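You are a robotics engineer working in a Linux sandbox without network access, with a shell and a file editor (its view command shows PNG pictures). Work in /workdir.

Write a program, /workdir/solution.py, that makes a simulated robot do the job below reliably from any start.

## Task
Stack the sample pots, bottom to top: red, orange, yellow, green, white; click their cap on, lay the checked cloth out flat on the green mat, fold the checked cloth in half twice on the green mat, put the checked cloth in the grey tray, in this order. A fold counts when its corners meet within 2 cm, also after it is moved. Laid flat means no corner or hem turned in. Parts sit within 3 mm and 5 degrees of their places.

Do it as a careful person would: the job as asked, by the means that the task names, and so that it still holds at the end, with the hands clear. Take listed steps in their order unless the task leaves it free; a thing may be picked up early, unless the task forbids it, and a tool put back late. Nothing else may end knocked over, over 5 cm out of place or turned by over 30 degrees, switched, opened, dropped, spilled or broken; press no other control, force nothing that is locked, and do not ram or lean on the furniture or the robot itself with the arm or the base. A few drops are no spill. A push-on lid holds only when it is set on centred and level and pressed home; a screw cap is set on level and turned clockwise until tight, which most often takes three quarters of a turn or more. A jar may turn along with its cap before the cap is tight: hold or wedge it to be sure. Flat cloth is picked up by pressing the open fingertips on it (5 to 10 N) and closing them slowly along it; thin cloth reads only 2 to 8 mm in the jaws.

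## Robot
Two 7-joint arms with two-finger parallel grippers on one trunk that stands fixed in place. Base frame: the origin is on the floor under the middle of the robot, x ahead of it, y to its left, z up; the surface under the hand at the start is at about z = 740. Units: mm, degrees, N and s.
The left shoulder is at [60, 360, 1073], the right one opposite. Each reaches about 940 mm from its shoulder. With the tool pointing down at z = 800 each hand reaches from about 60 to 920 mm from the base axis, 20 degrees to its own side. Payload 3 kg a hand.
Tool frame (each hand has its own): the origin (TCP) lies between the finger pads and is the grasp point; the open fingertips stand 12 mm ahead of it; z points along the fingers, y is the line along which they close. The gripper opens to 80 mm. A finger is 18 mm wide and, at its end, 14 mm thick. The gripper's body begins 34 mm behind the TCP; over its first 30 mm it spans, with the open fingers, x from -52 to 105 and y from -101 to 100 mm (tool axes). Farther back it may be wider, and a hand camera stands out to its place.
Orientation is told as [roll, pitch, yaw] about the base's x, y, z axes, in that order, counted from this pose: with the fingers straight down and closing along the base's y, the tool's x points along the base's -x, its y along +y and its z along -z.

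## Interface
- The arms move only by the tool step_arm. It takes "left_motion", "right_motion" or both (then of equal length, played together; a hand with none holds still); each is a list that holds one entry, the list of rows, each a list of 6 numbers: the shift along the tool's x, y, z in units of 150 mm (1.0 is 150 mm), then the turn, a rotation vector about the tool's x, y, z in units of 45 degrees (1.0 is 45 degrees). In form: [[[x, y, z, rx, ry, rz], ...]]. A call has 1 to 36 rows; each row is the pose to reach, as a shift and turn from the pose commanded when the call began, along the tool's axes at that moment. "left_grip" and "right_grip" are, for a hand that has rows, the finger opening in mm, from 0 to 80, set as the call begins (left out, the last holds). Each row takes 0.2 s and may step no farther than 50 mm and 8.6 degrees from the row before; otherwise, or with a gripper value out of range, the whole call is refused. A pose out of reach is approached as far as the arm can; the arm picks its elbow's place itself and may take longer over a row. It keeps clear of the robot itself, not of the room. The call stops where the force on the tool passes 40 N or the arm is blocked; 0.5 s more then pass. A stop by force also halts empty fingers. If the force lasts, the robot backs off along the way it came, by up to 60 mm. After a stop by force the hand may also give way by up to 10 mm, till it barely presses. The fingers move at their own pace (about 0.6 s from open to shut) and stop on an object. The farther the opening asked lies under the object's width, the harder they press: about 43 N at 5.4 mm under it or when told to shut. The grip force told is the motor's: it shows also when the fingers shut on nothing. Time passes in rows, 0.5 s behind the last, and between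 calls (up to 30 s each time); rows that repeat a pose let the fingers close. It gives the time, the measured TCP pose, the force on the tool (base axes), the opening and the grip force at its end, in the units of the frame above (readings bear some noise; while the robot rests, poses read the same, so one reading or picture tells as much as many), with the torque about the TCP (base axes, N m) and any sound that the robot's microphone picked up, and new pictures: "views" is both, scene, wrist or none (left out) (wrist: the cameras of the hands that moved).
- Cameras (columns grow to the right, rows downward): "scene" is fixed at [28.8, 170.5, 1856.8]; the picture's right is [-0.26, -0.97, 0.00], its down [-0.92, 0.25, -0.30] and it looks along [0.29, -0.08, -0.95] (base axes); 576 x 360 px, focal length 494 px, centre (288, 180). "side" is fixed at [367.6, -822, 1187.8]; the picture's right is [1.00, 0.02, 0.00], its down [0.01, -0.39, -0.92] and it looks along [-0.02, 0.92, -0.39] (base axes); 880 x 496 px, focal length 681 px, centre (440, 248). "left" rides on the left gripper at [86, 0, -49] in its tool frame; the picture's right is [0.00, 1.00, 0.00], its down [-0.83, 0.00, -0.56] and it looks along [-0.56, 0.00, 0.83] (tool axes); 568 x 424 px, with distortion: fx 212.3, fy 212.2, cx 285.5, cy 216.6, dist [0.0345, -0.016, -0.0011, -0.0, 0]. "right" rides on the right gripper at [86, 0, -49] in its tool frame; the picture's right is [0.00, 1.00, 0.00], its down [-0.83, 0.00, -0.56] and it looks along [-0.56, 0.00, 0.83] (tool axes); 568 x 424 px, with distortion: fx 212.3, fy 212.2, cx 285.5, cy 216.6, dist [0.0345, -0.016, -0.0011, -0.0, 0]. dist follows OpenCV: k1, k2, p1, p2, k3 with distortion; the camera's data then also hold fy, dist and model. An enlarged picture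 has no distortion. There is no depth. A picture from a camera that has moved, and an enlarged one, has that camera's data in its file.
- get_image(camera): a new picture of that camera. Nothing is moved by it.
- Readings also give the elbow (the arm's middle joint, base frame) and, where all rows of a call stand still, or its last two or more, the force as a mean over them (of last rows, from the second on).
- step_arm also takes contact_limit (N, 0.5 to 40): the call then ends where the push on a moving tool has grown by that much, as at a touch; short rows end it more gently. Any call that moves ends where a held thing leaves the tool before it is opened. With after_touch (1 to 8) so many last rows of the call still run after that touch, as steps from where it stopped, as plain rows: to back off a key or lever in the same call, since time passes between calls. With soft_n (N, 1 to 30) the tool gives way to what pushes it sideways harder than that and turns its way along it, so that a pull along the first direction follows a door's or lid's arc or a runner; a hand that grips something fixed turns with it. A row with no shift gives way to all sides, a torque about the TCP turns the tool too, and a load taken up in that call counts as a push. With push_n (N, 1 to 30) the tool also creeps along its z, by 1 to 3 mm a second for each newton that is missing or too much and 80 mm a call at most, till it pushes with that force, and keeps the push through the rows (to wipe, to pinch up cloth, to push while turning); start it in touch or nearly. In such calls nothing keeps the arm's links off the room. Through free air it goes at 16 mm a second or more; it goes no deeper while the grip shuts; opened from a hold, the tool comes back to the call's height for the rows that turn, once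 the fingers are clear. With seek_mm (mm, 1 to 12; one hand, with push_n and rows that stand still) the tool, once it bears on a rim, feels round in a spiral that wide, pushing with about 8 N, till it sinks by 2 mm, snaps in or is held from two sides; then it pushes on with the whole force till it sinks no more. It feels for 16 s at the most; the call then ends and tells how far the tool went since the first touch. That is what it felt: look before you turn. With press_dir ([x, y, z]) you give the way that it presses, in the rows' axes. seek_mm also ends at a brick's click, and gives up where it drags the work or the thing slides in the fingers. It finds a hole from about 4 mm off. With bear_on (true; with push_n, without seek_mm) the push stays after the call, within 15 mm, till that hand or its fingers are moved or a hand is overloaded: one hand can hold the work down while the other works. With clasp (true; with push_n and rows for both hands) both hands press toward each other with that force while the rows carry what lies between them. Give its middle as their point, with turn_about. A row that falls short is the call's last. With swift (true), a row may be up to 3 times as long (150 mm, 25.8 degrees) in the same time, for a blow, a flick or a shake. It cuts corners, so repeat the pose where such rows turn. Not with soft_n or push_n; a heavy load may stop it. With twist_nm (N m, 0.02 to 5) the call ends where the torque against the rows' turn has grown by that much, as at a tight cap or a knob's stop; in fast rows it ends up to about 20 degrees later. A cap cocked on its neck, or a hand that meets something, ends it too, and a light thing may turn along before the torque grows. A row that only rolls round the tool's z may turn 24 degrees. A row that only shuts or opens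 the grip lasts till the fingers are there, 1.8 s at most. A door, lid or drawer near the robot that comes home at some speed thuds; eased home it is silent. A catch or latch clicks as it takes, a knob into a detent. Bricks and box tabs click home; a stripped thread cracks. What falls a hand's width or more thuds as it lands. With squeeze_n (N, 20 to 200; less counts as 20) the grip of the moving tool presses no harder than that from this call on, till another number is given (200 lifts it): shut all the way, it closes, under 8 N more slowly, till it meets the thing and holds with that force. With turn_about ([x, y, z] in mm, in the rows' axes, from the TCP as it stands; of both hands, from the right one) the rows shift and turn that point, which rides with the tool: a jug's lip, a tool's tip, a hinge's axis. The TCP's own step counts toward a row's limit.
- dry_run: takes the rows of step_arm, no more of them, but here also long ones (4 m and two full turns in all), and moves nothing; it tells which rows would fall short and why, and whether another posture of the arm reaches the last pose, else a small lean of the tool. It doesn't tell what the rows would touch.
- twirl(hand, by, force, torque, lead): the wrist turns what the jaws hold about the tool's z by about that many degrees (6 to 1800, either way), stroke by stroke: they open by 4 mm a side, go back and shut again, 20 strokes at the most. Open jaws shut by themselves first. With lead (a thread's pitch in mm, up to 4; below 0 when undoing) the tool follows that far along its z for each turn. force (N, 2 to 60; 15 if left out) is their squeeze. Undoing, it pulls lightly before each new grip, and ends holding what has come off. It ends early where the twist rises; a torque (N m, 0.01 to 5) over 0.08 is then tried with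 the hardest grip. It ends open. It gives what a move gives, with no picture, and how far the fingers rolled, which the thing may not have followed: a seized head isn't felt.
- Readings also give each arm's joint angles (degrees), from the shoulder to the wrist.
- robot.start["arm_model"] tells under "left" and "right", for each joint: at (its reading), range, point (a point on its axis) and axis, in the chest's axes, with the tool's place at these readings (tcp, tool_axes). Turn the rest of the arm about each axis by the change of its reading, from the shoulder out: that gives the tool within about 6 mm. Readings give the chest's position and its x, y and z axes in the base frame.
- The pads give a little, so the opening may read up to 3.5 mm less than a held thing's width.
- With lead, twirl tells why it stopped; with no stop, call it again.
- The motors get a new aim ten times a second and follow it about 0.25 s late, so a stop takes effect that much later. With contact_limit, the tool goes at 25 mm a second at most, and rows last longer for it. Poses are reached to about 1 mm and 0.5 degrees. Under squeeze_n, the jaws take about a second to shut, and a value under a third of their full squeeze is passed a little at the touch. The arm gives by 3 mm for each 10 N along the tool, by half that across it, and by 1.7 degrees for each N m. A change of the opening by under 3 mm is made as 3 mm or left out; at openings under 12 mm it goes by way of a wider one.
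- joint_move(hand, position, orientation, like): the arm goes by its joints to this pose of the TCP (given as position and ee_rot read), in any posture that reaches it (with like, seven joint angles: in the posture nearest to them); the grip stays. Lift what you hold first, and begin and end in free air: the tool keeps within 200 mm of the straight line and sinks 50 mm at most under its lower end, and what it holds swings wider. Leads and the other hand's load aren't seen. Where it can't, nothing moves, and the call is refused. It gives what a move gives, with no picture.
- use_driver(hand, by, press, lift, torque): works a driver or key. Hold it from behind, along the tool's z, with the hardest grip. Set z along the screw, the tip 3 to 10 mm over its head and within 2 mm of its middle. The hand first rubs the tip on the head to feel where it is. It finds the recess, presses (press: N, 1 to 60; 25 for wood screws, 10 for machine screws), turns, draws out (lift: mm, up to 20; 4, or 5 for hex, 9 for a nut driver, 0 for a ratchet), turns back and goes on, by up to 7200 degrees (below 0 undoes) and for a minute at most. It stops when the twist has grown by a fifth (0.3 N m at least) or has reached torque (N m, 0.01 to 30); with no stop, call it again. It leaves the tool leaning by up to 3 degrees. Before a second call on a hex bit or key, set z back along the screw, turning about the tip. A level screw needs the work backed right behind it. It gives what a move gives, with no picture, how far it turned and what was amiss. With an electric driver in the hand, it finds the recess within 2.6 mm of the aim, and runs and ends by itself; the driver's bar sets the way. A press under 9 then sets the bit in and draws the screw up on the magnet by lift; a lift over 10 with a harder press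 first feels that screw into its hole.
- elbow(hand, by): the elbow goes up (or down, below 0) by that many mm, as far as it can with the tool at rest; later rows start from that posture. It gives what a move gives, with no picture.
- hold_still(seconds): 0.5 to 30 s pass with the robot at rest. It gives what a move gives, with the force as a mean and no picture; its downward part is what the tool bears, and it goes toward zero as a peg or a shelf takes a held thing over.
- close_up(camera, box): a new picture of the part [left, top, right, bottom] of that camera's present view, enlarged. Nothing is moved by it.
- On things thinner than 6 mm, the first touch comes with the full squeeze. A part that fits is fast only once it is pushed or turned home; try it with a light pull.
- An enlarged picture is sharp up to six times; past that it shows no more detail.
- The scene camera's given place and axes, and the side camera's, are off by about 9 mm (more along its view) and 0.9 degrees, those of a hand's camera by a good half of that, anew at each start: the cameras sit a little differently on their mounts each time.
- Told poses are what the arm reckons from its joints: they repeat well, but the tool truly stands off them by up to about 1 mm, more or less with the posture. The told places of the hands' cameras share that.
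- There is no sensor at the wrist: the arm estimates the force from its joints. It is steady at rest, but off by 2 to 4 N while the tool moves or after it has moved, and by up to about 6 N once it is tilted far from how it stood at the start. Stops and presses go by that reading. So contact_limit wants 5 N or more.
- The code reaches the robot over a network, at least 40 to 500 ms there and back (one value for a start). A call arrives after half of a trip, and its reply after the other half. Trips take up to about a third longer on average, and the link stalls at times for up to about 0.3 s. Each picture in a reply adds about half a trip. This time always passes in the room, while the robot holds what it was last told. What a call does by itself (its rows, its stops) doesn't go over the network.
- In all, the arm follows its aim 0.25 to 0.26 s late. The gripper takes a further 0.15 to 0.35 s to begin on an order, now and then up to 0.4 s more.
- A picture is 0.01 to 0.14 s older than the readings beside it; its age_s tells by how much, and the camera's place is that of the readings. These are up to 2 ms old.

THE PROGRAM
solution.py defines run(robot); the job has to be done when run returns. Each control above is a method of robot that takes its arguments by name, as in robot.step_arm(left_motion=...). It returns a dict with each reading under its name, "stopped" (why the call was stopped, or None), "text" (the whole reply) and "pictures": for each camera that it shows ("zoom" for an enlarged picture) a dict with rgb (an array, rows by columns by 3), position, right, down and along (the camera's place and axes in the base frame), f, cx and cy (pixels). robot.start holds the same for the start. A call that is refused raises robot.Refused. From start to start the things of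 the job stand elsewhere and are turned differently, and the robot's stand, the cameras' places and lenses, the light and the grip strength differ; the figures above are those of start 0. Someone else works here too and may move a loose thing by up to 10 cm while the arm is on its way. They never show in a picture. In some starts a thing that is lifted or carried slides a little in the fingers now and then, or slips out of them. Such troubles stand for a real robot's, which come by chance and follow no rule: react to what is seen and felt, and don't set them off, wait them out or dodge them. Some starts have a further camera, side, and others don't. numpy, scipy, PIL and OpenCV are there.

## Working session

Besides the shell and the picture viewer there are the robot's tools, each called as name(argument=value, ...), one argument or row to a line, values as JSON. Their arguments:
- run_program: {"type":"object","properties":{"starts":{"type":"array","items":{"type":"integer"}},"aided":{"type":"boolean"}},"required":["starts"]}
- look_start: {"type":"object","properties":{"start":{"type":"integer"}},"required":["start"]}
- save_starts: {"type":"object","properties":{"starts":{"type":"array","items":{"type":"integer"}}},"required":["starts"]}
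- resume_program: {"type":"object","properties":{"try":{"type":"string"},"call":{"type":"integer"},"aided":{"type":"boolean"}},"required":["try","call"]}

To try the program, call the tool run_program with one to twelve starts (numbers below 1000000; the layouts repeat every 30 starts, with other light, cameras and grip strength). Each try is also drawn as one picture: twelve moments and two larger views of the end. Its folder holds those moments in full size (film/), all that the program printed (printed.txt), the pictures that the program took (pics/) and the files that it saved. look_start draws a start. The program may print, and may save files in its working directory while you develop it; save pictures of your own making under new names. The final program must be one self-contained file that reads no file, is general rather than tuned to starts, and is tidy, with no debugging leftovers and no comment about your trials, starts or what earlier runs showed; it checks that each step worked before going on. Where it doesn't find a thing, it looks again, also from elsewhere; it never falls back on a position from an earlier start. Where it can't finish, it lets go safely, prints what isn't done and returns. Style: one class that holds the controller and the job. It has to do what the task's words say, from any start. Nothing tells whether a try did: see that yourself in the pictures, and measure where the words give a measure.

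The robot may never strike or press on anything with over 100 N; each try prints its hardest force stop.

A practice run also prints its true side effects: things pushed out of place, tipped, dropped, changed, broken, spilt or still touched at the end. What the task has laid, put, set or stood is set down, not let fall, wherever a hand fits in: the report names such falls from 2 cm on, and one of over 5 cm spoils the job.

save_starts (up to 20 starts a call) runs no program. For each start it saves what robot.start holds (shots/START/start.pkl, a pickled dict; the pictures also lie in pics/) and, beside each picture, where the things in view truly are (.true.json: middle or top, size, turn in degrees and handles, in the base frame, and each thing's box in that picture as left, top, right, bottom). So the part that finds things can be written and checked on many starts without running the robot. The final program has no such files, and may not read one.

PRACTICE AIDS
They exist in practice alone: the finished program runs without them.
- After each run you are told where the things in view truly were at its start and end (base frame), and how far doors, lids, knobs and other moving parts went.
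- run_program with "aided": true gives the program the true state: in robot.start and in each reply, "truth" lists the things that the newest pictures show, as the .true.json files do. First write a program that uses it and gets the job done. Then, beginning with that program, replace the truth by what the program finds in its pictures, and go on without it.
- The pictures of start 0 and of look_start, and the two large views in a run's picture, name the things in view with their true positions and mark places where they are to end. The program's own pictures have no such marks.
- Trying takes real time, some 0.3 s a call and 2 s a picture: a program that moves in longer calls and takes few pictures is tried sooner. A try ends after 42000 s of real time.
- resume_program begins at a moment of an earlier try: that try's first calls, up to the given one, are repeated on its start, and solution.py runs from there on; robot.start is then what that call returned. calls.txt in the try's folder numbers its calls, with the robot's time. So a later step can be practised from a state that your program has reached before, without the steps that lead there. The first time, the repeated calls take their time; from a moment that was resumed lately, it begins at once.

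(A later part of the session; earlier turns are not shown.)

run_program(
  starts=[276,279,280,281,282,283,284,285,286,287,288,289],
  aided=true,
)

```text
start 276: the program ran to its end; ended at 1669 s after 960 calls; force stops 1, the hardest at 47 N; side effects: none; picture: runs/173_start276/film.png
truly, at the start (base frame, mm): red sample pot middle [392.0, -43.0, 760.0], turned 30.0 degrees; orange sample pot middle [314.0, -246.0, 760.0], turned 132.0 degrees; yellow sample pot middle [403.0, -242.0, 760.0], turned -93.0 degrees; green sample pot middle [412.0, -148.0, 760.0], turned -87.0 degrees; white sample pot middle [304.0, -15.0, 760.0], turned -69.0 degrees; black pot cap middle [310.0, -146.0, 748.0], turned -174.0 degrees; checked cloth middle [447.0, 276.0, 764.0], its own corners [[430.0, 242.0, 741.0], [486.0, 166.0, 743.0], [386.0, 269.0, 741.0], [451.0, 455.0, 742.0]], 18% lying open; green mat top [498.0, 295.0, 740.0], turned -90.0 degrees; grey tray top [573.0, -145.0, 744.0], turned -90.0 degrees; grey tray middle [573.0, -145.0, 755.0], turned -90.0 degrees
truly, at the end (base frame, mm): red sample pot middle [751.0, -213.0, 760.0], turned 9.0 degrees; orange sample pot middle [750.0, -213.0, 794.0], turned 83.0 degrees; yellow sample pot middle [751.0, -213.0, 828.0], turned -143.0 degrees; green sample pot middle [750.0, -213.0, 862.0], turned -131.0 degrees; white sample pot middle [751.0, -213.0, 896.0], turned -118.0 degrees; black pot cap middle [751.0, -213.0, 919.0], turned 138.0 degrees; checked cloth middle [571.0, -160.0, 748.0], its own corners [[490.0, -68.0, 763.0], [486.0, -62.0, 747.0], [476.0, -66.0, 750.0], [477.0, -77.0, 759.0]], 26% lying open; green mat top [498.0, 295.0, 740.0], turned -90.0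 degrees; grey tray top [573.0, -145.0, 744.0], turned -90.0 degrees; grey tray middle [573.0, -145.0, 755.0], turned -90.0 degrees; yellow t-shirt middle [391.0, 745.0, 770.0], its own corners (two of the hem, then the upper outer ends) [[314.0, 766.0, 742.0], [380.0, 716.0, 744.0], [379.0, 659.0, 741.0], [336.0, 834.0, 741.0]], the middle of its top edge [490.0, 720.0, 749.0], 17% lying open

start 279: the program ran to its end; ended at 1657 s after 987 calls; force stops 8, the hardest at 83 N; side effects: none; picture: runs/173_start279/film.png
truly, at the start (base frame, mm): red sample pot middle [386.0, 20.0, 760.0], turned -73.0 degrees; orange sample pot middle [314.0, -199.0, 760.0], turned 72.0 degrees; yellow sample pot middle [406.0, -162.0, 760.0], turned -93.0 degrees; green sample pot middle [413.0, -77.0, 760.0], turned -88.0 degrees; white sample pot middle [262.0, 60.0, 760.0], turned 131.0 degrees; black pot cap middle [288.0, -67.0, 748.0], turned -142.0 degrees; checked cloth middle [490.0, 307.0, 764.0], its own corners [[453.0, 265.0, 741.0], [519.0, 190.0, 741.0], [453.0, 317.0, 784.0], [506.0, 480.0, 741.0]], 19% lying open; grey tray top [573.0, -95.0, 744.0], turned -90.0 degrees; grey tray middle [573.0, -95.0, 755.0], turned -90.0 degrees
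truly, at the end (base frame, mm): red sample pot middle [753.0, -167.0, 760.0], turned -123.0 degrees; orange sample pot middle [752.0, -167.0, 794.0], turned 27.0 degrees; yellow sample pot middle [752.0, -167.0, 828.0], turned -154.0 degrees; green sample pot middle [753.0, -167.0, 862.0], turned -138.0 degrees; white sample pot middle [752.0, -166.0, 896.0], turned 81.0 degrees; black pot cap middle [752.0, -166.0, 919.0], turned 173.0 degrees; checked cloth middle [584.0, -97.0, 748.0], its own corners [[509.0, 10.0, 755.0], [513.0, 12.0, 752.0], [517.0, 12.0, 745.0], [518.0, 9.0, 755.0]], 26% lying open; green mat top [498.0, 345.0, 740.0], turned -90.0 degrees; grey tray top [573.0, -95.0, 744.0], turned -90.0 degrees; grey tray middle [573.0, -95.0, 755.0], turned -90.0 degrees; yellow t-shirt middle [392.0, 794.0, 770.0], its own corners (two of the hem, then the upper outer ends) [[314.0, 815.0, 742.0], [381.0, 766.0, 744.0], [379.0, 709.0, 741.0], [337.0, 884.0, 741.0]], the middle of its top edge [490.0, 770.0, 749.0], 17% lying open

start 280: the program ran to its end; ended at 1807 s after 928 calls; force stops 1, the hardest at 55 N; side effects: none; picture: runs/173_start280/film.png
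truly, at the start (base frame, mm): red sample pot middle [381.0, -111.0, 760.0], turned 122.0 degrees; orange sample pot middle [314.0, -329.0, 760.0], turned 170.0 degrees; yellow sample pot middle [397.0, -328.0, 760.0], turned -89.0 degrees; green sample pot middle [403.0, -243.0, 760.0], turned 41.0 degrees; white sample pot middle [288.0, -123.0, 760.0], turned 13.0 degrees; black pot cap middle [271.0, -242.0, 748.0], turned -64.0 degrees; checked cloth middle [443.0, 205.0, 763.0], its own corners [[420.0, 169.0, 741.0], [469.0, 107.0, 746.0], [404.0, 223.0, 764.0], [417.0, 388.0, 743.0]], 19% lying open; green mat top [498.0, 195.0, 740.0], turned -90.0 degrees; grey tray top [573.0, -245.0, 744.0], turned -90.0 degrees; grey tray middle [573.0, -245.0, 755.0], turned -90.0 degrees
truly, at the end (base frame, mm): red sample pot middle [753.0, -314.0, 760.0], turned 72.0 degrees; orange sample pot middle [753.0, -314.0, 794.0], turned 120.0 degrees; yellow sample pot middle [753.0, -315.0, 828.0], turned -110.0 degrees; green sample pot middle [752.0, -315.0, 862.0], turned -6.0 degrees; white sample pot middle [752.0, -315.0, 896.0], turned -40.0 degrees; black pot cap middle [752.0, -315.0, 919.0], turned -163.0 degrees; checked cloth middle [419.0, 161.0, 744.0], its own corners [[340.0, 262.0, 743.0], [336.0, 258.0, 749.0], [347.0, 267.0, 756.0], [351.0, 266.0, 746.0]], 26% lying open; green mat top [498.0, 195.0, 740.0], turned -90.0 degrees; grey tray top [573.0, -245.0, 744.0], turned -90.0 degrees; grey tray middle [573.0, -245.0, 755.0], turned -90.0 degrees; yellow t-shirt middle [392.0, 644.0, 770.0], its own corners (two of the hem, then the upper outer ends) [[314.0, 665.0, 742.0], [380.0, 616.0, 744.0], [379.0, 559.0, 741.0], [337.0, 734.0, 741.0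]], the middle of its top edge [490.0, 620.0, 749.0], 17% lying open
Stopped, because practice time is over. Not done: laying out and folding the cloth, and putting it in the tray.

start 281: the program ran to its end; ended at 1765 s after 928 calls; force stops 1, the hardest at 58 N; side effects: none; picture: runs/173_start281/film.png
truly, at the start (base frame, mm): red sample pot middle [389.0, 85.0, 760.0], turned 9.0 degrees; orange sample pot middle [332.0, -126.0, 760.0], turned 19.0 degrees; yellow sample pot middle [414.0, -115.0, 760.0], turned 77.0 degrees; green sample pot middle [395.0, -20.0, 760.0], turned -93.0 degrees; white sample pot middle [311.0, 87.0, 760.0], turned -88.0 degrees; black pot cap middle [297.0, 5.0, 748.0], turned 179.0 degrees; checked cloth middle [515.0, 342.0, 766.0], its own corners [[478.0, 311.0, 741.0], [527.0, 232.0, 744.0], [480.0, 369.0, 741.0], [504.0, 519.0, 741.0]], 18% lying open; green mat top [498.0, 395.0, 740.0], turned -90.0 degrees; grey tray top [573.0, -45.0, 744.0], turned -90.0 degrees; grey tray middle [573.0, -45.0, 755.0], turned -90.0 degrees; yellow t-shirt middle [391.0, 845.0, 770.0], its own corners (two of the hem, then the upper outer ends) [[314.0, 866.0, 742.0], [380.0, 816.0, 744.0], [379.0, 759.0, 741.0], [336.0, 934.0, 741.0]], the middle of its top edge [490.0, 820.0, 749.0], 17% lying open
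truly, at the end (base frame, mm): red sample pot middle [751.0, -118.0, 760.0], turned -41.0 degrees; orange sample pot middle [751.0, -118.0, 794.0], turned -30.0 degrees; yellow sample pot middle [752.0, -118.0, 828.0], turned 27.0 degrees; green sample pot middle [752.0, -117.0, 862.0], turned -143.0 degrees; white sample pot middle [751.0, -118.0, 896.0], turned -153.0 degrees; black pot cap middle [751.0, -118.0, 919.0], turned 129.0 degrees; checked cloth middle [459.0, 332.0, 743.0], its own corners [[294.0, 143.0, 754.0], [615.0, 140.0, 745.0], [623.0, 541.0, 748.0], [296.0, 503.0, 750.0]], 91% lying open; green mat top [498.0, 395.0, 740.0], turned -90.0 degrees; grey tray top [573.0, -45.0, 744.0], turned -90.0 degrees; grey tray middle [573.0, -45.0, 755.0], turned -90.0 degrees; yellow t-shirt middle [391.0, 845.0, 770.0], its own corners (two of the hem, then the upper outer ends) [[314.0, 866.0, 742.0], [380.0, 816.0, 744.0], [379.0, 759.0, 741.0], [336.0, 934.0, 741.0]], the middle of its top edge [490.0, 820.0, 749.0], 17% lying open
Stopped, because practice time is over. Not done: laying out and folding the cloth, and putting it in the tray.

start 282: the program ran to its end; ended at 1757 s after 1012 calls; force stops 6, the hardest at 68 N; side effects: none; picture: runs/173_start282/film.png
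truly, at the start (base frame, mm): red sample pot middle [380.0, -41.0, 760.0], turned -5.0 degrees; orange sample pot middle [320.0, -222.0, 760.0], turned -92.0 degrees; yellow sample pot middle [400.0, -261.0, 760.0], turned 175.0 degrees; green sample pot middle [391.0, -147.0, 760.0], turned -163.0 degrees; white sample pot middle [264.0, -24.0, 760.0], turned -32.0 degrees; black pot cap middle [298.0, -110.0, 748.0], turned -164.0 degrees; checked cloth middle [447.0, 318.0, 761.0], its own corners [[433.0, 281.0, 741.0], [499.0, 214.0, 741.0], [414.0, 279.0, 747.0], [380.0, 484.0, 741.0]], 18% lying open; green mat top [498.0, 295.0, 740.0], turned -90.0 degrees; grey tray top [573.0, -145.0, 744.0], turned -90.0 degrees; grey tray middle [573.0, -145.0, 755.0], turned -90.0 degrees; yellow t-shirt middle [391.0, 745.0, 770.0], its own corners (two of the hem, then the upper outer ends) [[314.0, 766.0, 742.0], [380.0, 716.0, 744.0], [379.0, 659.0, 741.0], [336.0, 834.0, 741.0]], the middle of its top edge [490.0, 720.0, 749.0], 17% lying open
truly, at the end (base frame, mm): red sample pot middle [752.0, -215.0, 760.0], turned -55.0 degrees; orange sample pot middle [753.0, -215.0, 794.0], turned -141.0 degrees; yellow sample pot middle [753.0, -215.0, 828.0], turned 125.0 degrees; green sample pot middle [753.0, -215.0, 862.0], turned 147.0 degrees; white sample pot middle [753.0, -215.0, 896.0], turned -85.0 degrees; black pot cap middle [753.0, -215.0, 919.0], turned 146.0 degrees; checked cloth middle [616.0, 306.0, 755.0], its own corners [[595.0, 403.0, 741.0], [560.0, 277.0, 741.0], [595.0, 243.0, 741.0], [620.0, 416.0, 741.0]], 24% lying open; green mat top [498.0, 295.0, 740.0], turned -90.0 degrees; grey tray top [573.0, -145.0, 744.0], turned -90.0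 degrees; grey tray middle [573.0, -145.0, 755.0], turned -90.0 degrees; yellow t-shirt middle [391.0, 745.0, 770.0], its own corners (two of the hem, then the upper outer ends) [[314.0, 766.0, 742.0], [380.0, 716.0, 744.0], [379.0, 659.0, 741.0], [336.0, 834.0, 741.0]], the middle of its top edge [490.0, 720.0, 749.0], 17% lying open
Stopped, because practice time is over. Not done: laying out and folding the cloth, and putting it in the tray.

start 283: the program ran to its end; ended at 1790 s after 1033 calls; force stops 2, the hardest at 59 N; side effects: checked cloth is still touched; picture: runs/173_start283/film.png
truly, at the start (base frame, mm): red sample pot middle [400.0, -21.0, 760.0], turned -39.0 degrees; orange sample pot middle [317.0, -235.0, 760.0], turned -104.0 degrees; yellow sample pot middle [407.0, -229.0, 760.0], turned -97.0 degrees; green sample pot middle [372.0, -146.0, 760.0], turned -90.0 degrees; white sample pot middle [297.0, -1.0, 760.0], turned -86.0 degrees; black pot cap middle [286.0, -140.0, 748.0], turned 157.0 degrees; checked cloth middle [414.0, 301.0, 761.0], its own corners [[395.0, 262.0, 741.0], [483.0, 210.0, 741.0], [353.0, 311.0, 741.0], [399.0, 489.0, 743.0]], 24% lying open; green mat top [498.0, 295.0, 740.0], turned -90.0 degrees; grey tray top [573.0, -145.0, 744.0], turned -90.0 degrees; grey tray middle [573.0, -145.0, 755.0], turned -90.0 degrees; yellow t-shirt middle [391.0, 745.0, 770.0], its own corners (two of the hem, then the upper outer ends) [[314.0, 766.0, 742.0], [380.0, 716.0, 744.0], [379.0, 659.0, 741.0], [336.0, 834.0, 741.0]], the middle of its top edge [490.0, 720.0, 749.0], 17% lying open
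truly, at the end (base frame, mm): red sample pot middle [753.0, -217.0, 760.0], turned -89.0 degrees; orange sample pot middle [753.0, -216.0, 794.0], turned -154.0 degrees; yellow sample pot middle [753.0, -216.0, 828.0], turned -148.0 degrees; green sample pot middle [752.0, -217.0, 862.0], turned -141.0 degrees; white sample pot middle [753.0, -217.0, 896.0], turned -136.0 degrees; black pot cap middle [753.0, -217.0, 919.0], turned 107.0 degrees; checked cloth middle [486.0, 272.0, 742.0], its own corners [[611.0, 432.0, 741.0], [289.0, 292.0, 748.0], [285.0, 289.0, 751.0], [605.0, 422.0, 750.0]], 51% lying open; green mat top [498.0, 295.0, 740.0], turned -90.0 degrees; grey tray top [573.0, -145.0, 744.0], turned -90.0 degrees; grey tray middle [573.0, -145.0, 755.0], turned -90.0 degrees

start 284: the program ran to its end; ended at 1835 s after 944 calls; force stops 7, the hardest at 60 N; side effects: none; picture: runs/173_start284/film.png
truly, at the start (base frame, mm): red sample pot middle [393.0, -24.0, 760.0], turned 72.0 degrees; orange sample pot middle [284.0, -234.0, 760.0], turned -117.0 degrees; yellow sample pot middle [373.0, -226.0, 760.0], turned -122.0 degrees; green sample pot middle [397.0, -140.0, 760.0], turned -72.0 degrees; white sample pot middle [296.0, -12.0, 760.0], turned 74.0 degrees; black pot cap middle [298.0, -103.0, 748.0], turned -93.0 degrees; checked cloth middle [452.0, 273.0, 762.0], its own corners [[420.0, 242.0, 741.0], [486.0, 171.0, 741.0], [420.0, 292.0, 787.0], [402.0, 444.0, 742.0]], 19% lying open; green mat top [498.0, 295.0, 740.0], turned -90.0 degrees; grey tray top [573.0, -145.0, 744.0], turned -90.0 degrees; grey tray middle [573.0, -145.0, 755.0], turned -90.0 degrees; yellow t-shirt middle [392.0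, 744.0, 770.0], its own corners (two of the hem, then the upper outer ends) [[314.0, 765.0, 742.0], [380.0, 716.0, 744.0], [379.0, 659.0, 741.0], [337.0, 834.0, 741.0]], the middle of its top edge [490.0, 720.0, 749.0], 17% lying open
truly, at the end (base frame, mm): red sample pot middle [751.0, -214.0, 760.0], turned 23.0 degrees; orange sample pot middle [751.0, -215.0, 794.0], turned -166.0 degrees; yellow sample pot middle [752.0, -214.0, 828.0], turned -172.0 degrees; green sample pot middle [752.0, -214.0, 862.0], turned -121.0 degrees; white sample pot middle [752.0, -214.0, 896.0], turned 27.0 degrees; black pot cap middle [752.0, -214.0, 919.0], turned -147.0 degrees; checked cloth middle [469.0, 258.0, 742.0], its own corners [[645.0, 53.0, 741.0], [301.0, 59.0, 745.0], [296.0, 462.0, 743.0], [634.0, 447.0, 741.0]], 99% lying open; green mat top [498.0, 295.0, 740.0], turned -90.0 degrees; grey tray top [573.0, -145.0, 744.0], turned -90.0 degrees; grey tray middle [573.0, -145.0, 755.0], turned -90.0 degrees; yellow t-shirt middle [392.0, 744.0, 770.0], its own corners (two of the hem, then the upper outer ends) [[314.0, 765.0, 742.0], [380.0, 716.0, 744.0], [379.0, 659.0, 741.0], [337.0, 834.0, 741.0]], the middle of its top edge [490.0, 720.0, 749.0], 17% lying open
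Stopped, because practice time is over. Not done: laying out and folding the cloth, and putting it in the tray.

start 285: the program ran to its end; ended at 1664 s after 851 calls; force stops 2, the hardest at 76 N; side effects: none; picture: runs/173_start285/film.png
truly, at the start (base frame, mm): red sample pot middle [401.0, -118.0, 760.0], turned -76.0 degrees; orange sample pot middle [314.0, -325.0, 760.0], turned -94.0 degrees; yellow sample pot middle [399.0, -311.0, 760.0], turned -105.0 degrees; green sample pot middle [391.0, -213.0, 760.0], turned -176.0 degrees; white sample pot middle [299.0, -105.0, 760.0], turned 33.0 degrees; black pot cap middle [300.0, -225.0, 748.0], turned 90.0 degrees; checked cloth middle [437.0, 205.0, 765.0], its own corners [[424.0, 166.0, 741.0], [497.0, 114.0, 742.0], [389.0, 197.0, 773.0], [390.0, 382.0, 741.0]], 18% lying open; green mat top [498.0, 195.0, 740.0], turned -90.0 degrees; grey tray top [573.0, -245.0, 744.0], turned -90.0 degrees; grey tray middle [573.0, -245.0, 755.0], turned -90.0 degrees
truly, at the end (base frame, mm): red sample pot middle [753.0, -317.0, 760.0], turned -126.0 degrees; orange sample pot middle [754.0, -317.0, 794.0], turned -145.0 degrees; yellow sample pot middle [753.0, -317.0, 828.0], turned -155.0 degrees; green sample pot middle [753.0, -318.0, 862.0], turned 135.0 degrees; white sample pot middle [753.0, -318.0, 896.0], turned -16.0 degrees; black pot cap middle [753.0, -318.0, 919.0], turned 49.0 degrees; checked cloth middle [578.0, -250.0, 748.0], its own corners [[495.0, -147.0, 749.0], [496.0, -154.0, 756.0], [506.0, -142.0, 753.0], [506.0, -145.0, 749.0]], 26% lying open; green mat top [498.0, 195.0, 740.0], turned -90.0 degrees; grey tray top [573.0, -245.0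, 744.0], turned -90.0 degrees; grey tray middle [573.0, -245.0, 755.0], turned -90.0 degrees; yellow t-shirt middle [392.0, 644.0, 770.0], its own corners (two of the hem, then the upper outer ends) [[314.0, 665.0, 742.0], [380.0, 616.0, 744.0], [379.0, 559.0, 741.0], [337.0, 734.0, 741.0]], the middle of its top edge [490.0, 620.0, 749.0], 17% lying open

start 286: the program ran to its end; ended at 1610 s after 823 calls; force stops 1, the hardest at 48 N; side effects: none; picture: runs/173_start286/film.png
truly, at the start (base frame, mm): red sample pot middle [397.0, -31.0, 760.0], turned -163.0 degrees; orange sample pot middle [289.0, -220.0, 760.0], turned -153.0 degrees; yellow sample pot middle [384.0, -216.0, 760.0], turned -90.0 degrees; green sample pot middle [391.0, -137.0, 760.0], turned -91.0 degrees; white sample pot middle [282.0, -48.0, 760.0], turned 66.0 degrees; black pot cap middle [309.0, -134.0, 748.0], turned 173.0 degrees; checked cloth middle [507.0, 256.0, 763.0], its own corners [[469.0, 211.0, 741.0], [535.0, 159.0, 741.0], [453.0, 227.0, 758.0], [421.0, 381.0, 741.0]], 19% lying open; green mat top [498.0, 295.0, 740.0], turned -90.0 degrees; grey tray top [573.0, -145.0, 744.0], turned -90.0 degrees; grey tray middle [573.0, -145.0, 755.0], turned -90.0 degrees
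truly, at the end (base frame, mm): red sample pot middle [752.0, -215.0, 760.0], turned 145.0 degrees; orange sample pot middle [752.0, -215.0, 794.0], turned 163.0 degrees; yellow sample pot middle [752.0, -214.0, 828.0], turned -170.0 degrees; green sample pot middle [752.0, -214.0, 862.0], turned -141.0 degrees; white sample pot middle [752.0, -214.0, 896.0], turned 16.0 degrees; black pot cap middle [752.0, -214.0, 919.0], turned 72.0 degrees; checked cloth middle [579.0, -142.0, 749.0], its own corners [[506.0, -34.0, 750.0], [513.0, -33.0, 747.0], [515.0, -33.0, 745.0], [513.0, -36.0, 762.0]], 25% lying open; green mat top [498.0, 295.0, 740.0], turned -90.0 degrees; grey tray top [573.0, -145.0, 744.0], turned -90.0 degrees; grey tray middle [573.0, -145.0, 755.0], turned -90.0 degrees; yellow t-shirt middle [391.0, 745.0, 770.0], its own corners (two of the hem, then the upper outer ends) [[314.0, 766.0, 742.0], [380.0, 716.0, 744.0], [379.0, 659.0, 741.0], [336.0, 834.0, 741.0]], the middle of its top edge [490.0, 720.0, 749.0], 17% lying open

start 287: the program ran to its end; ended at 1767 s after 887 calls; force stops 2, the hardest at 67 N; side effects: none; picture: runs/173_start287/film.png
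truly, at the start (base frame, mm): red sample pot middle [358.0, 24.0, 760.0], turned 55.0 degrees; orange sample pot middle [312.0, -261.0, 760.0], turned -86.0 degrees; yellow sample pot middle [401.0, -260.0, 760.0], turned 1.0 degrees; green sample pot middle [390.0, -76.0, 760.0], turned 138.0 degrees; white sample pot middle [299.0, -64.0, 760.0], turned 115.0 degrees; black pot cap middle [351.0, -174.0, 748.0], turned 33.0 degrees; checked cloth middle [454.0, 192.0, 763.0], its own corners [[422.0, 160.0, 741.0], [488.0, 89.0, 752.0], [403.0, 173.0, 741.0], [408.0, 360.0, 741.0]], 18% lying open; green mat top [498.0, 245.0, 740.0], turned -90.0 degrees; grey tray top [573.0, -195.0, 744.0], turned -90.0 degrees; grey tray middle [573.0, -195.0, 755.0], turned -90.0 degrees
truly, at the end (base frame, mm): red sample pot middle [752.0, -269.0, 760.0], turned 7.0 degrees; orange sample pot middle [752.0, -269.0, 794.0], turned -132.0 degrees; yellow sample pot middle [752.0, -269.0, 828.0], turned -49.0 degrees; green sample pot middle [752.0, -269.0, 862.0], turned 88.0 degrees; white sample pot middle [752.0, -269.0, 896.0], turned 52.0 degrees; black pot cap middle [752.0, -269.0, 919.0], turned -18.0 degrees; checked cloth middle [468.0, 278.0, 742.0], its own corners [[302.0, 65.0, 744.0], [648.0, 78.0, 750.0], [632.0, 484.0, 751.0], [286.0, 474.0, 744.0]], 99% lying open; green mat top [498.0, 245.0, 740.0], turned -90.0 degrees; grey tray top [574.0, -195.0, 744.0], turned -90.0 degrees; grey tray middle [574.0, -195.0, 755.0], turned -90.0 degrees

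start 288: the program ran to its end; ended at 1821 s after 1002 calls; force stops 1, the hardest at 47 N; side effects: checked cloth is still touched; picture: runs/173_start288/film.png
truly, at the start (base frame, mm): red sample pot middle [409.0, -18.0, 760.0], turned -89.0 degrees; orange sample pot middle [302.0, -277.0, 760.0], turned -150.0 degrees; yellow sample pot middle [396.0, -226.0, 760.0], turned 165.0 degrees; green sample pot middle [368.0, -137.0, 760.0], turned -38.0 degrees; white sample pot middle [307.0, -9.0, 760.0], turned -45.0 degrees; black pot cap middle [274.0, -120.0, 748.0], turned 140.0 degrees; checked cloth middle [413.0, 290.0, 766.0], its own corners [[378.0, 261.0, 741.0], [457.0, 185.0, 741.0], [371.0, 227.0, 756.0], [360.0, 468.0, 741.0]], 18% lying open; green mat top [498.0, 295.0, 740.0], turned -90.0 degrees; grey tray top [573.0, -145.0, 744.0], turned -90.0 degrees; grey tray middle [573.0, -145.0, 755.0], turned -90.0 degrees; yellow t-shirt middle [391.0, 745.0, 770.0], its own corners (two of the hem, then the upper outer ends) [[314.0, 766.0, 742.0], [380.0, 716.0, 744.0], [379.0, 659.0, 741.0], [336.0, 834.0, 741.0]], the middle of its top edge [490.0, 720.0, 749.0], 17% lying open
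truly, at the end (base frame, mm): red sample pot middle [754.0, -214.0, 760.0], turned -139.0 degrees; orange sample pot middle [754.0, -215.0, 794.0], turned 160.0 degrees; yellow sample pot middle [755.0, -214.0, 828.0], turned 116.0 degrees; green sample pot middle [755.0, -214.0, 862.0], turned -88.0 degrees; white sample pot middle [754.0, -215.0, 896.0], turned -94.0 degrees; black pot cap middle [754.0, -215.0, 919.0], turned 90.0 degrees; checked cloth middle [486.0, 273.0, 743.0], its own corners [[599.0, 438.0, 743.0], [290.0, 283.0, 744.0], [282.0, 282.0, 751.0], [599.0, 432.0, 744.0]], 50% lying open; green mat top [498.0, 295.0, 740.0], turned -90.0 degrees; grey tray top [573.0, -145.0, 744.0], turned -90.0 degrees; grey tray middle [573.0, -145.0, 755.0], turned -90.0 degrees

start 289: the program ran to its end; ended at 1760 s after 916 calls; force stops 0; side effects: none; picture: runs/173_start289/film.png
truly, at the start (base frame, mm): red sample pot middle [381.0, 46.0, 760.0], turned -79.0 degrees; orange sample pot middle [320.0, -136.0, 760.0], turned -97.0 degrees; yellow sample pot middle [410.0, -118.0, 760.0], turned 92.0 degrees; green sample pot middle [381.0, -33.0, 760.0], turned -94.0 degrees; white sample pot middle [299.0, 30.0, 760.0], turned 19.0 degrees; black pot cap middle [305.0, -48.0, 748.0], turned -99.0 degrees; checked cloth middle [419.0, 318.0, 766.0], its own corners [[392.0, 267.0, 741.0], [475.0, 218.0, 742.0], [384.0, 277.0, 785.0], [322.0, 428.0, 741.0]], 16% lying open; green mat top [498.0, 395.0, 740.0], turned -90.0 degrees; grey tray top [573.0, -45.0, 744.0], turned -90.0 degrees; grey tray middle [573.0, -45.0, 755.0], turned -90.0 degrees
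truly, at the end (base frame, mm): red sample pot middle [752.0, -116.0, 760.0], turned -85.0 degrees; orange sample pot middle [752.0, -116.0, 794.0], turned -147.0 degrees; yellow sample pot middle [752.0, -117.0, 828.0], turned 42.0 degrees; green sample pot middle [752.0, -117.0, 862.0], turned -144.0 degrees; white sample pot middle [752.0, -116.0, 896.0], turned -1.0 degrees; black pot cap middle [752.0, -116.0, 919.0], turned -149.0 degrees; checked cloth middle [427.0, 357.0, 743.0], its own corners [[340.0, 88.0, 748.0], [602.0, 312.0, 746.0], [361.0, 629.0, 748.0], [574.0, 388.0, 752.0]], 56% lying open; green mat top [498.0, 395.0, 740.0], turned -90.0 degrees; grey tray top [573.0, -45.0, 744.0], turned -90.0 degrees; grey tray middle [573.0, -45.0, 755.0], turned -90.0 degrees; yellow t-shirt middle [391.0, 845.0, 770.0], its own corners (two of the hem, then the upper outer ends) [[314.0, 866.0, 742.0], [380.0, 816.0, 744.0], [379.0, 759.0, 741.0], [336.0, 934.0, 741.0]], the middle of its top edge [490.0, 820.0, 749.0], 17% lying open
```

```bash
cd /workdir && python3 dev/ev.py runs/173_* 2>&1 | cut -c1-1500
```

```text
173_start276 #27! the red part is not in the jaws #100take_part:LEFT #100! stopped in row 4 (right hand): the held th #127take_part:LEFT #127! stopped in row 4 (right hand): the held th |#171 (18) fl cast#189 (43) (56) (52) sp328 (61) fl sp441 (35) fl sp342 (38) fl cast#315 (40) (38) (41) sp481 (46) fl sp388 (87) lay#379 sp368 (99) u #414uncurl:F47 u (99) s (99) insp#435 (99) (99) u u (99) s s (99) insp#473 (99) (99) (99) FOLD1#482 (51) sf5 sf7 FOLD2#519 (26 m21) shake_out#570 (23) fl cast#612 (24) (32) sp367 (61) fl sp369 (73) dr (71) lay#682 sp369 (80) u u (81) lay#735 sp370 (99) u u (98) s s s (98) s s (98) insp#810 (98) (98) (98) FOLD1#819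 (51) sf6 sf11 FOLD2#856 (26 m24) sf15 s (26 m17) sf15 dr (26 m18) sf15 PUT#920 (26 m21) s (26 m21) sf10 #954DONE 1662.5
173_start279 #112carry_part:LEFT #112! stopped in row 4 (right hand): the held th |#139 (19) fl cast#157 (38) (44) sp482 (52) fl sp329 (87) fl sp373 (80) tips#237 sp317 (93) u u (95) dr (96) lay#300 sp369 (97) u u #344uncurl:F41 (96) s s s s (96) s s s s (96) lay#391 sp355 (97) u #427uncurl:F57 #429uncurl:F49 u (99) s s (99) s s (99) insp#462 (99) (99) u (100) insp#481 (100) (100) (100) FOLD1#490 (51) sf4 sf5 FOLD2#527 (26 m16) sf10 s (26 m15) sf10 dr (26 m15) sf10 PUT#589 (25 m14) s (25 m13) sf8 #623DONE 1056.4 |#629 (25 m13) (25 m13) FETCH#636 #667REDO 1118.3 (15) fl cast#685 (48) sp482 (51) fl sp379 (82) dr (83) lay#749 sp369 (98) u #785uncurl:F63 #786uncurl:F48 u (99) s (99) insp#805 (99) (99) u #819uncurl:F56 #820uncurl:F83 #821uncurl:F50 (100) s (100) insp#830 (100) (100) u (100) FOLD1#848 (51 m5,9) sf4 sf8 FOLD2#885 (26 m15) sf8 s (26 m13) sf7 dr (26 m14) sf8 PUT#947 (26 m13) s (26 m12) sf4 #981DONE 1651.1
173_start280 #145! the cap part did not sink into its seat |#178 (19) fl cast#196 (40) (50) sp480 (55) fl sp316 (74) fl sp364 (71) tips#277 sp301 (80) u u (83) lay#329 sp368 (100) u u (100) s (100) s (100) lay#396 sp369 (99) u u (99) s s s (100) s (100) insp#467 (100) (100) u (100) insp#485 (100) (100) (100) FOLD1#494 (51) sf4 sf5 FOLD2#530 (27 m45) shake_out#577 (27) fl cast#619 (47) (46) sp482 (48) fl sp378 (81) lay#678 sp371 (99) u #715uncurl:F55 u (99) s s (99) s s (99) lay#753 sp369 (98) u u (99) s s s (100) s s (100) insp#828 (100) (100) (100) FOLD1#837 (51) sf7 sf6 FOLD2#874 #924GIVEUP practice time is over
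173_start281 |#128 (18) fl cast#146 (50) sp480 (54) fl sp388 (90) lay#198 sp369 (98) u u (100) s s (100) s s (100) lay#272 sp369 (100) u #308uncurl:F58 u (100) s s s (100) s s (100) insp#346 (100) (100) (100) FOLD1#355 #382hang_and_trail:OOR (51) sf7 sf5 FOLD2#393 (27 m27) shake_out#442 (21 m53) fl cast#484 (24) (31) (34) sp392 (57) fl sp365 (76) dr (77) lay#560 sp368 (98) u u (99) s s (99) insp#621 (99) (99) u (99) s (99) insp#646 (99) (99) u (99) FOLD1#664 #691hang_and_trail:OOR (51) sf4 sf5 FOLD2#701 #736! the ridge did not reach the left hand (14) shake_out#745 (14 m69) fl cast#787 (14) (19 m65) #801! no second corner came to lie open (21 m65) fl cast#823 (23) (28) #837! no second corner came to lie open (30) fl cast#859 (44) (50) sp481 (52) fl sp379 (95) dr #924GIVEUP practice time is over
173_start282 #108take_part:LEFT #108! stopped in row 4 (right hand): the held th #118take_part:LEFT #118! stopped in row 4 (right hand): the held th |#162 (18) fl cast#193 (28) (27) #207! no second corner came to lie open (27) fl cast#229 (25) (25) #243! no second corner came to lie open (26) fl cast#265 (38) (33) sp481 (43) fl swap#301 #315pinch:F49 sp387 (93) lay#327 sp369 (99) u u (99) s s (99) s (99) lay#398 sp369 (97) u u (99) s s (99) s s (99) insp#469 (99) (99) u (98) insp#487 (98) (98) (98) lay#500 sp369 (99) u #537uncurl:F50 #538uncurl:F57 u (98) s (99) insp#556 (99) (99) u u #578uncurl:F64 #579uncurl:F68 #580uncurl:F59 (99) s (99) insp#590 (99) (99) (99) FOLD1#599 (47) shake_out#636 (23) fl cast#678 (30) (30) sp323 (51) fl sp359 (70) tips#736 sp283 (87) u u (87) dr (87) lay#800 sp368 (99) u u (99) s s (99) s (99) insp#867 (99) (99) u (99) insp#885 (99) (99) (99) FOLD1#894 (51) sf4 sf4 FOLD2#931 (28 m52) shake_out#984 #1008GIVEUP practice time is over
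173_start283 |#142 (24) fl #154gather:F59 cast#160 (45) sp482 (52) fl sp385 (92) lay#212 sp369 (99) u u (99) s (99) s s (99) insp#279 (99) (99) (99) FOLD1#288 (51) sf5 sf6 FOLD2#325 (26 m12) sf9 s (26 m12) sf9 dr (26 m12) sf8 PUT#387 (26 m11) s (26 m11) sf5 #421DONE 721.3 |#427 (26 m11) (26 m11) FETCH#434 #466REDO 785.6 (17 m48) fl cast#484 (38) sp409 (74) lay#514 sp368 (99) u u (99) s s (99) s s (99) insp#585 (99) (99) (99) FOLD1#594 (51) sf5 sf7 FOLD2#631 (26 m13) sf11 s (26 m13) sf11 dr (26 m13) sf11 PUT#693 (25 m13) s (25 m12) sf7 #727DONE 1250.4 |#733 (25 m12) (25 m12) FETCH#740 #772REDO 1315.1 (18) fl cast#790 (42) (39) (44) sp481 (54) fl sp390 (89) lay#854 sp369 (98) u #889uncurl:F51 u (99) s s (99) s (99) lay#926 sp369 (98) u u (99) s (99) s (99) insp#989 (99) (99) (99) FOLD1#998 #1033GIVEUP practice time is over
173_start284 #40! stopped in row 3 (right hand): the force o |#150 (19) fl cast#168 (41) (53) (57) sp479 (53) fl sp393 (96) lay#232 sp369 (100) u u (100) s (100) s (100) lay#299 sp368 (100) u u (100) s s (100) s s (100) insp#370 (100) (100) u (100) lay#392 sp369 (98) u #429uncurl:F54 u (99) s (99) s (100) lay#459 sp368 (100) u #495uncurl:F47 u (100) s (100) s (100) insp#522 (100) (100) u #536uncurl:F54 (100) insp#540 (100) (100) u (100) lay#562 sp368 (98) u #599uncurl:F60 #600uncurl:F56 u (100) s (99) s (99) lay#629 sp368 (100) u #665uncurl:F57 #666uncurl:F60 u (100) s s (100) s (100) insp#697 (100) (100) (100) FOLD1#706 (51) sf7 sf5 FOLD2#743 (26 m30) shake_out#792 (31) fl cast#834 (37) (38) sp482 (49) fl sp375 (94) lay#892 sp369 (98) u u #940GIVEUP practice time is over
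173_start285 #138survey:OOR |#162 (18) fl cast#180 (40) sp481 (60) fl swap#210 sp398 (67) lay#263 sp368 (99) u u (100) s s (100) s (100) insp#329 (100) (100) u (100) insp#347 (100) (100) (100) FOLD1#357 (51) sf7 sf8 FOLD2#394 (26 m21) sf15 s (27 m21) sf15 dr (26 m21) sf14 PUT#460 (26 m19) s (26 m16) sf11 #494DONE 961.9 |#500 (26 m16) (26 m16) FETCH#507 #538REDO 1039.8 (15 m24) fl cast#556 (25) sp292 (37) fl sp358 (65) fl sp397 (92) lay#630 sp369 (100) u #666uncurl:F68 #667uncurl:F76 u (100) s s s (100) s (100) insp#701 (100) (100) (100) FOLD1#710 (51) sf4 sf7 FOLD2#747 (26 m20) sf13 s (26 m18) sf13 dr (26 m17) sf12 PUT#811 (26 m16) s (26 m15) sf10 #845DONE 1657.0
173_start286 #57take_part:LEFT #57! stopped in row 4 (right hand): the held th #68survey:OOR #165! the cap part did not sink into its seat |#198 (19) fl cast#216 (41) (62) (55) sp481 (54) fl sp387 (59) fl sp478 (31) fl cast#334 (33) sp432 (61) fl sp432 (37) fl cast#403 (46) sp480 (51) fl sp330 (94) fl sp379 (83) lay#481 sp369 (97) u u (98) s (99) s (99) lay#550 sp369 (99) u u (99) s s (99) s (99) dr (98) insp#625 (98) (98) u u #648uncurl:F48 u (99) insp#661 (99) (99) u (100) FOLD1#680 (51) sf4 sf5 FOLD2#717 (26 m18) sf7 s (26 m17) sf7 dr (26 m17) sf7 PUT#781 (25 m21) s (25 m17) sf4 #817DONE 1604.0
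173_start287 #28take_part:LEFT #28! stopped in row 4 (right hand): the held th #119carry_part:LEFT #119! stopped in row 9 (right hand): the held th |#163 (18) fl cast#181 (40) sp396 (80) lay#211 sp368 (99) u u (100) s (100) s (100) insp#273 (100) (100) (100) FOLD1#282 (51) sf6 sf11 FOLD2#320 (27 m19) sf14 s (27 m19) sf14 dr (27 m18) sf14 PUT#384 (26 m16) s (26 m16) sf12 #418DONE 825.0 |#424 (26 m16) (26 m16) FETCH#431 #462REDO 904.5 (16 m50) fl cast#480 (37) sp481 (56) fl sp394 (88) lay#532 sp369 (99) u #569uncurl:F67 u (99) insp#581 (99) (99) u (100) insp#599 (100) (100) (100) FOLD1#608 (49) shake_out#645 (37) fl cast#687 (28) (26) (31) sp386 (36) fl #739pinch:F63 sp443 (46) fl sp387 (35) fl cast#787 (51) sp481 (61) fl sp392 (90) tips#839 sp368 (99) u u #887GIVEUP practice time is over
173_start288 |#142 (18) fl cast#160 (14) (27) sp375 (64) fl sp399 (91) lay#217 sp368 (100) u u (99) s (99) s (99) insp#280 (99) (99) u (99) insp#298 (99) (99) (99) FOLD1#307 (50) sf6 sf4 FOLD2#344 (26 m18) sf10 s (26 m17) sf10 dr (26 m17) sf9 PUT#408 (25 m17) s (25 m15) sf8 #442DONE 797.2 |#448 (25 m15) (25 m15) FETCH#455 #487REDO 868.8 (16) fl cast#505 (28) sp477 (60) fl swap#535 sp392 (69) tips#561 sp338 (97) u u (98) s s (98) s s (98) insp#632 (98) (98) u (98) insp#650 (98) (98) (98) FOLD1#659 (50) sf9 sf11 FOLD2#696 (27 m45) shake_out#745 (36) fl cast#787 (21) (37) #800hover:MEET #800hover:OOR #800! the right hand does not reach the cloth (28) fl cast#826 (33) sp481 (53) fl sp398 (95) lay#878 sp368 (99) u #917uncurl:F47 #917! stopped in row 1 (left hand): the force on (99) s s (99) s (99) insp#940 (99) (99) u (99) insp#958 (99) (99) (99) FOLD1#967 #1002GIVEUP practice time is over
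173_start289 |#128 (16) fl cast#146 (36) (30) sp406 (42) fl sp448 (54) fl cast#218 (40) sp480 (50) fl sp399 (96) dr (99) s (99) FOLD1#285 #312hang_and_trail:OOR (51) sf9 sf3 FOLD2#322 (26 m22) sf14 s (26 m18) sf14 dr (26 m18) sf14 PUT#384 (26 m17) s (26 m15) sf11 #418DONE 807.8 |#424 (26 m15) (26 m15) FETCH#431 #462REDO 883.1 (14 m69) fl cast#480 (23) (22) #494! no second corner came to lie open (22) fl cast#516 (16) (18) #530! no second corner came to lie open (19) fl cast#552 (39) sp481 (53) fl sp382 (93) dr (95) tips#616 sp366 (97) u u (98) s (98) s (98) dr (97) insp#686 (97) (97) (97) FOLD1#695 #722hang_and_trail:OOR (51) sf7 sf10 FOLD2#732 #788! the ridge did not reach the left hand (18) shake_out#797 (14) fl cast#839 (25) (26) #853! no second corner came to lie open (30) fl cast#875 (43) (38) sp482 (55) fl swap#911 #912hover:OOR #912! the left hand does not reach the cloth #916GIVEUP practice time is over
```

```bash
cd /workdir && for d in runs/173_*; do echo $d; grep -h "passed its limit" $d/log.txt | cut -c1-260; done
```

```text
runs/173_start276
#414 708.1 uncurl<lay_by_hem l[308.1 446.2 756.4] [ 0.  26.8 46.3] F4.8 o24.8 g0 j3=-20  stopped in row 1 (left hand): the force on the tool passed its limit at 47 N 
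runs/173_start279
#344 566.9 uncurl<lay_by_hem l[320.7 105.1 753.8] [  0.3  -0.1 -43.3] F5.0 o26.1 g0 j3=0  stopped in row 1 (left hand): the force on the tool passed its limit at 41 N 
#427 717.6 uncurl<lay_by_hem l[307.7 463.2 756.8] [-0.7 24.8 46.9] F0.0 o15.6 g0 j3=-28  stopped in row 1 (left hand): the force on the tool passed its limit at 57 N 
#429 718.9 uncurl<lay_by_hem l[313.1 458.5 757.2] [ 0.1 25.  47.4] F0.5 o11.7 g0 j3=-28  stopped in row 1 (left hand): the force on the tool passed its limit at 49 N 
#785 1311.8 uncurl<lay_by_hem l[311.2 477.2 756.8] [-0.3 21.4 45.3] F1.2 o15.6 g0 j3=-24  stopped in row 1 (left hand): the force on the tool passed its limit at 63 N 
#786 1313.1 uncurl<lay_by_hem l[315.9 472.7 756.3] [-0.2 21.8 45.2] F2.3 o11.3 g0 j3=-24  stopped in row 1 (left hand): the force on the tool passed its limit at 48 N 
#819 1370.2 uncurl<flatten_corners l[311.5 473.3 757.3] [-0.1 22.2 45.1] F1.6 o20.3 g0 j3=-36  stopped in row 1 (left hand): the force on the tool passed its limit at 56 N 
#820 1371.3 uncurl<flatten_corners l[315.2 470.5 757.4] [ 0.  21.9 45.2] F3.0 o13.3 g0 j3=-36  stopped in row 1 (left hand): the force on the tool passed its limit at 83 N 
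#821 1372.0 uncurl<flatten_corners l[315.4 470.8 756.4] [-0.1 21.8 45.3] F4.5 o32.4 g0 j3=-36  stopped in row 1 (left hand): the force on the tool passed its limit at 50 N 
runs/173_start280
#715 1381.5 uncurl<lay_by_hem l[300.4 426.7 756.5] [-0.4 27.7 47.7] F1.9 o11.8 g0 j3=-8  stopped in row 1 (left hand): the force on the tool passed its limit at 55 N 
runs/173_start281
#308 571.9 uncurl<lay_by_hem l[311.2 519.6 755.7] [-0.2 14.9 46.5] F3.3 o12.8 g0 j3=-10  stopped in row 1 (left hand): the force on the tool passed its limit at 58 N 
runs/173_start282
#315 542.1 pinch<change_corners l[338.  513.5 757.1] [  1.8  24.8 153.1] F2.4 o2.6 g19 j3=21 r[566.7 229.6 756.4] [ -1.5  15.1 -72.5] F1.2 o2.0 g19 j3=10  stopped in row 1 (left hand): the force on the tool passed its limit at 49 N 
#537 930.7 uncurl<lay_by_hem l[313.7 449.4 757.3] [ 0.  25.5 46.4] F1.0 o11.9 g0 j3=-25  stopped in row 1 (left hand): the force on the tool passed its limit at 50 N 
#538 932.1 uncurl<lay_by_hem l[307.1 455.1 756. ] [-0.6 25.5 46.2] F6.4 o31.9 g2 j3=-25  stopped in row 1 (left hand): the force on the tool passed its limit at 57 N 
#578 1006.8 uncurl<flatten_corners l[312.3 448.2 757.9] [-0.1 25.5 45.9] F2.1 o24.9 g0 j3=-33  stopped in row 1 (left hand): the force on the tool passed its limit at 64 N 
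#579 1007.8 uncurl<flatten_corners l[314.7 446.5 757.5] [-0.2 25.4 45.4] F0.9 o19.1 g0 j3=-33  stopped in row 1 (left hand): the force on the tool passed its limit at 68 N 
#580 1008.9 uncurl<flatten_corners l[316.7 443.8 756.9] [-0.2 25.5 45.5] F0.7 o12.2 g0 j3=-32  stopped in row 1 (left hand): the force on the tool passed its limit at 59 N 
runs/173_start283
#154 252.8 gather<pinch l[377.1 475.5 756.5] [  1.7  24.7 144. ] F3.4 o33.0 g0 j3=2  stopped in row 1 (left hand): the force on the tool passed its limit at 59 N 
#889 1525.7 uncurl<lay_by_hem l[290.9 446.8 756.1] [-0.4 27.9 50.2] F2.7 o25.6 g0 j3=-25  stopped in row 1 (left hand): the force on the tool passed its limit at 51 N 
runs/173_start284
#429 837.1 uncurl<lay_by_hem l[294.2 436.2 755.9] [-0.3 28.  46.6] F17.5 o12.0 g0 j3=-8  stopped in row 1 (left hand): the force on the tool passed its limit at 54 N 
#495 967.8 uncurl<lay_by_hem l[307.1 454.1 755.9] [-0.5 26.5 46.2] F3.0 o19.0 g0 j3=-23  stopped in row 1 (left hand): the force on the tool passed its limit at 47 N 
#536 1044.2 uncurl<flatten_corners l[309.  446.9 756.4] [ 0.2 27.  47. ] F1.4 o19.0 g0 j3=-28  stopped in row 1 (left hand): the force on the tool passed its limit at 54 N 
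#599 1167.6 uncurl<lay_by_hem l[301.4 447.7 757.3] [-0.3 27.7 46.5] F-0.3 o12.7 g0 j3=-27  stopped in row 1 (left hand): the force on the tool passed its limit at 60 N 
#600 1169.2 uncurl<lay_by_hem l[294.3 453.8 756. ] [-0.6 27.8 46.5] F2.0 o31.7 g0 j3=-28  stopped in row 1 (left hand): the force on the tool passed its limit at 56 N 
#665 1302.8 uncurl<lay_by_hem l[305.  450.3 756.9] [-0.6 27.1 45.6] F1.1 o19.9 g0 j3=-44  stopped in row 1 (left hand): the force on the tool passed its limit at 57 N 
#666 1304.6 uncurl<lay_by_hem l[308.9 446.7 756.2] [-0.2 27.5 45.8] F2.5 o11.8 g0 j3=-44  stopped in row 1 (left hand): the force on the tool passed its limit at 60 N 
runs/173_start285
#666 1299.7 uncurl<lay_by_hem l[311.5 421.8 757.6] [ 0.  27.7 45.5] F1.2 o19.8 g0 j3=-17  stopped in row 1 (left hand): the force on the tool passed its limit at 68 N 
#667 1301.0 uncurl<lay_by_hem l[314.2 419.7 757. ] [-0.1 27.8 45.5] F1.0 o9.9 g0 j3=-17  stopped in row 1 (left hand): the force on the tool passed its limit at 76 N 
runs/173_start286
#648 1272.6 uncurl<flatten_corners l[322.5 439.6 756.5] [ 0.3 24.3 46.4] F0.2 o19.8 g0 j3=-32  stopped in row 1 (left hand): the force on the tool passed its limit at 48 N 
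runs/173_start287
#569 1124.9 uncurl<lay_by_hem l[315.4 449.4 757.3] [-0.3 25.3 46.4] F-1.3 o13.0 g0 j3=-29  stopped in row 1 (left hand): the force on the tool passed its limit at 67 N 
#739 1467.2 pinch<pinch_corner l[377.4 491.2 756. ] [  1.6  25.2 145. ] F13.9 o2.5 g18 j3=-7  stopped in row 1 (left hand): the force on the tool passed its limit at 63 N 
runs/173_start288
#917 1666.7 uncurl<lay_by_hem l[301.8 454.8 756.5] [-0.1 27.  47.3] F0.6 o32.0 g0 j3=-28  stopped in row 1 (left hand): the force on the tool passed its limit at 47 N 
SETBACK stopped in row 1 (left hand): the force on the tool passed its limit at 47 N (the readings are from after the stop); the commanded pose is now the measured one
runs/173_start289
```

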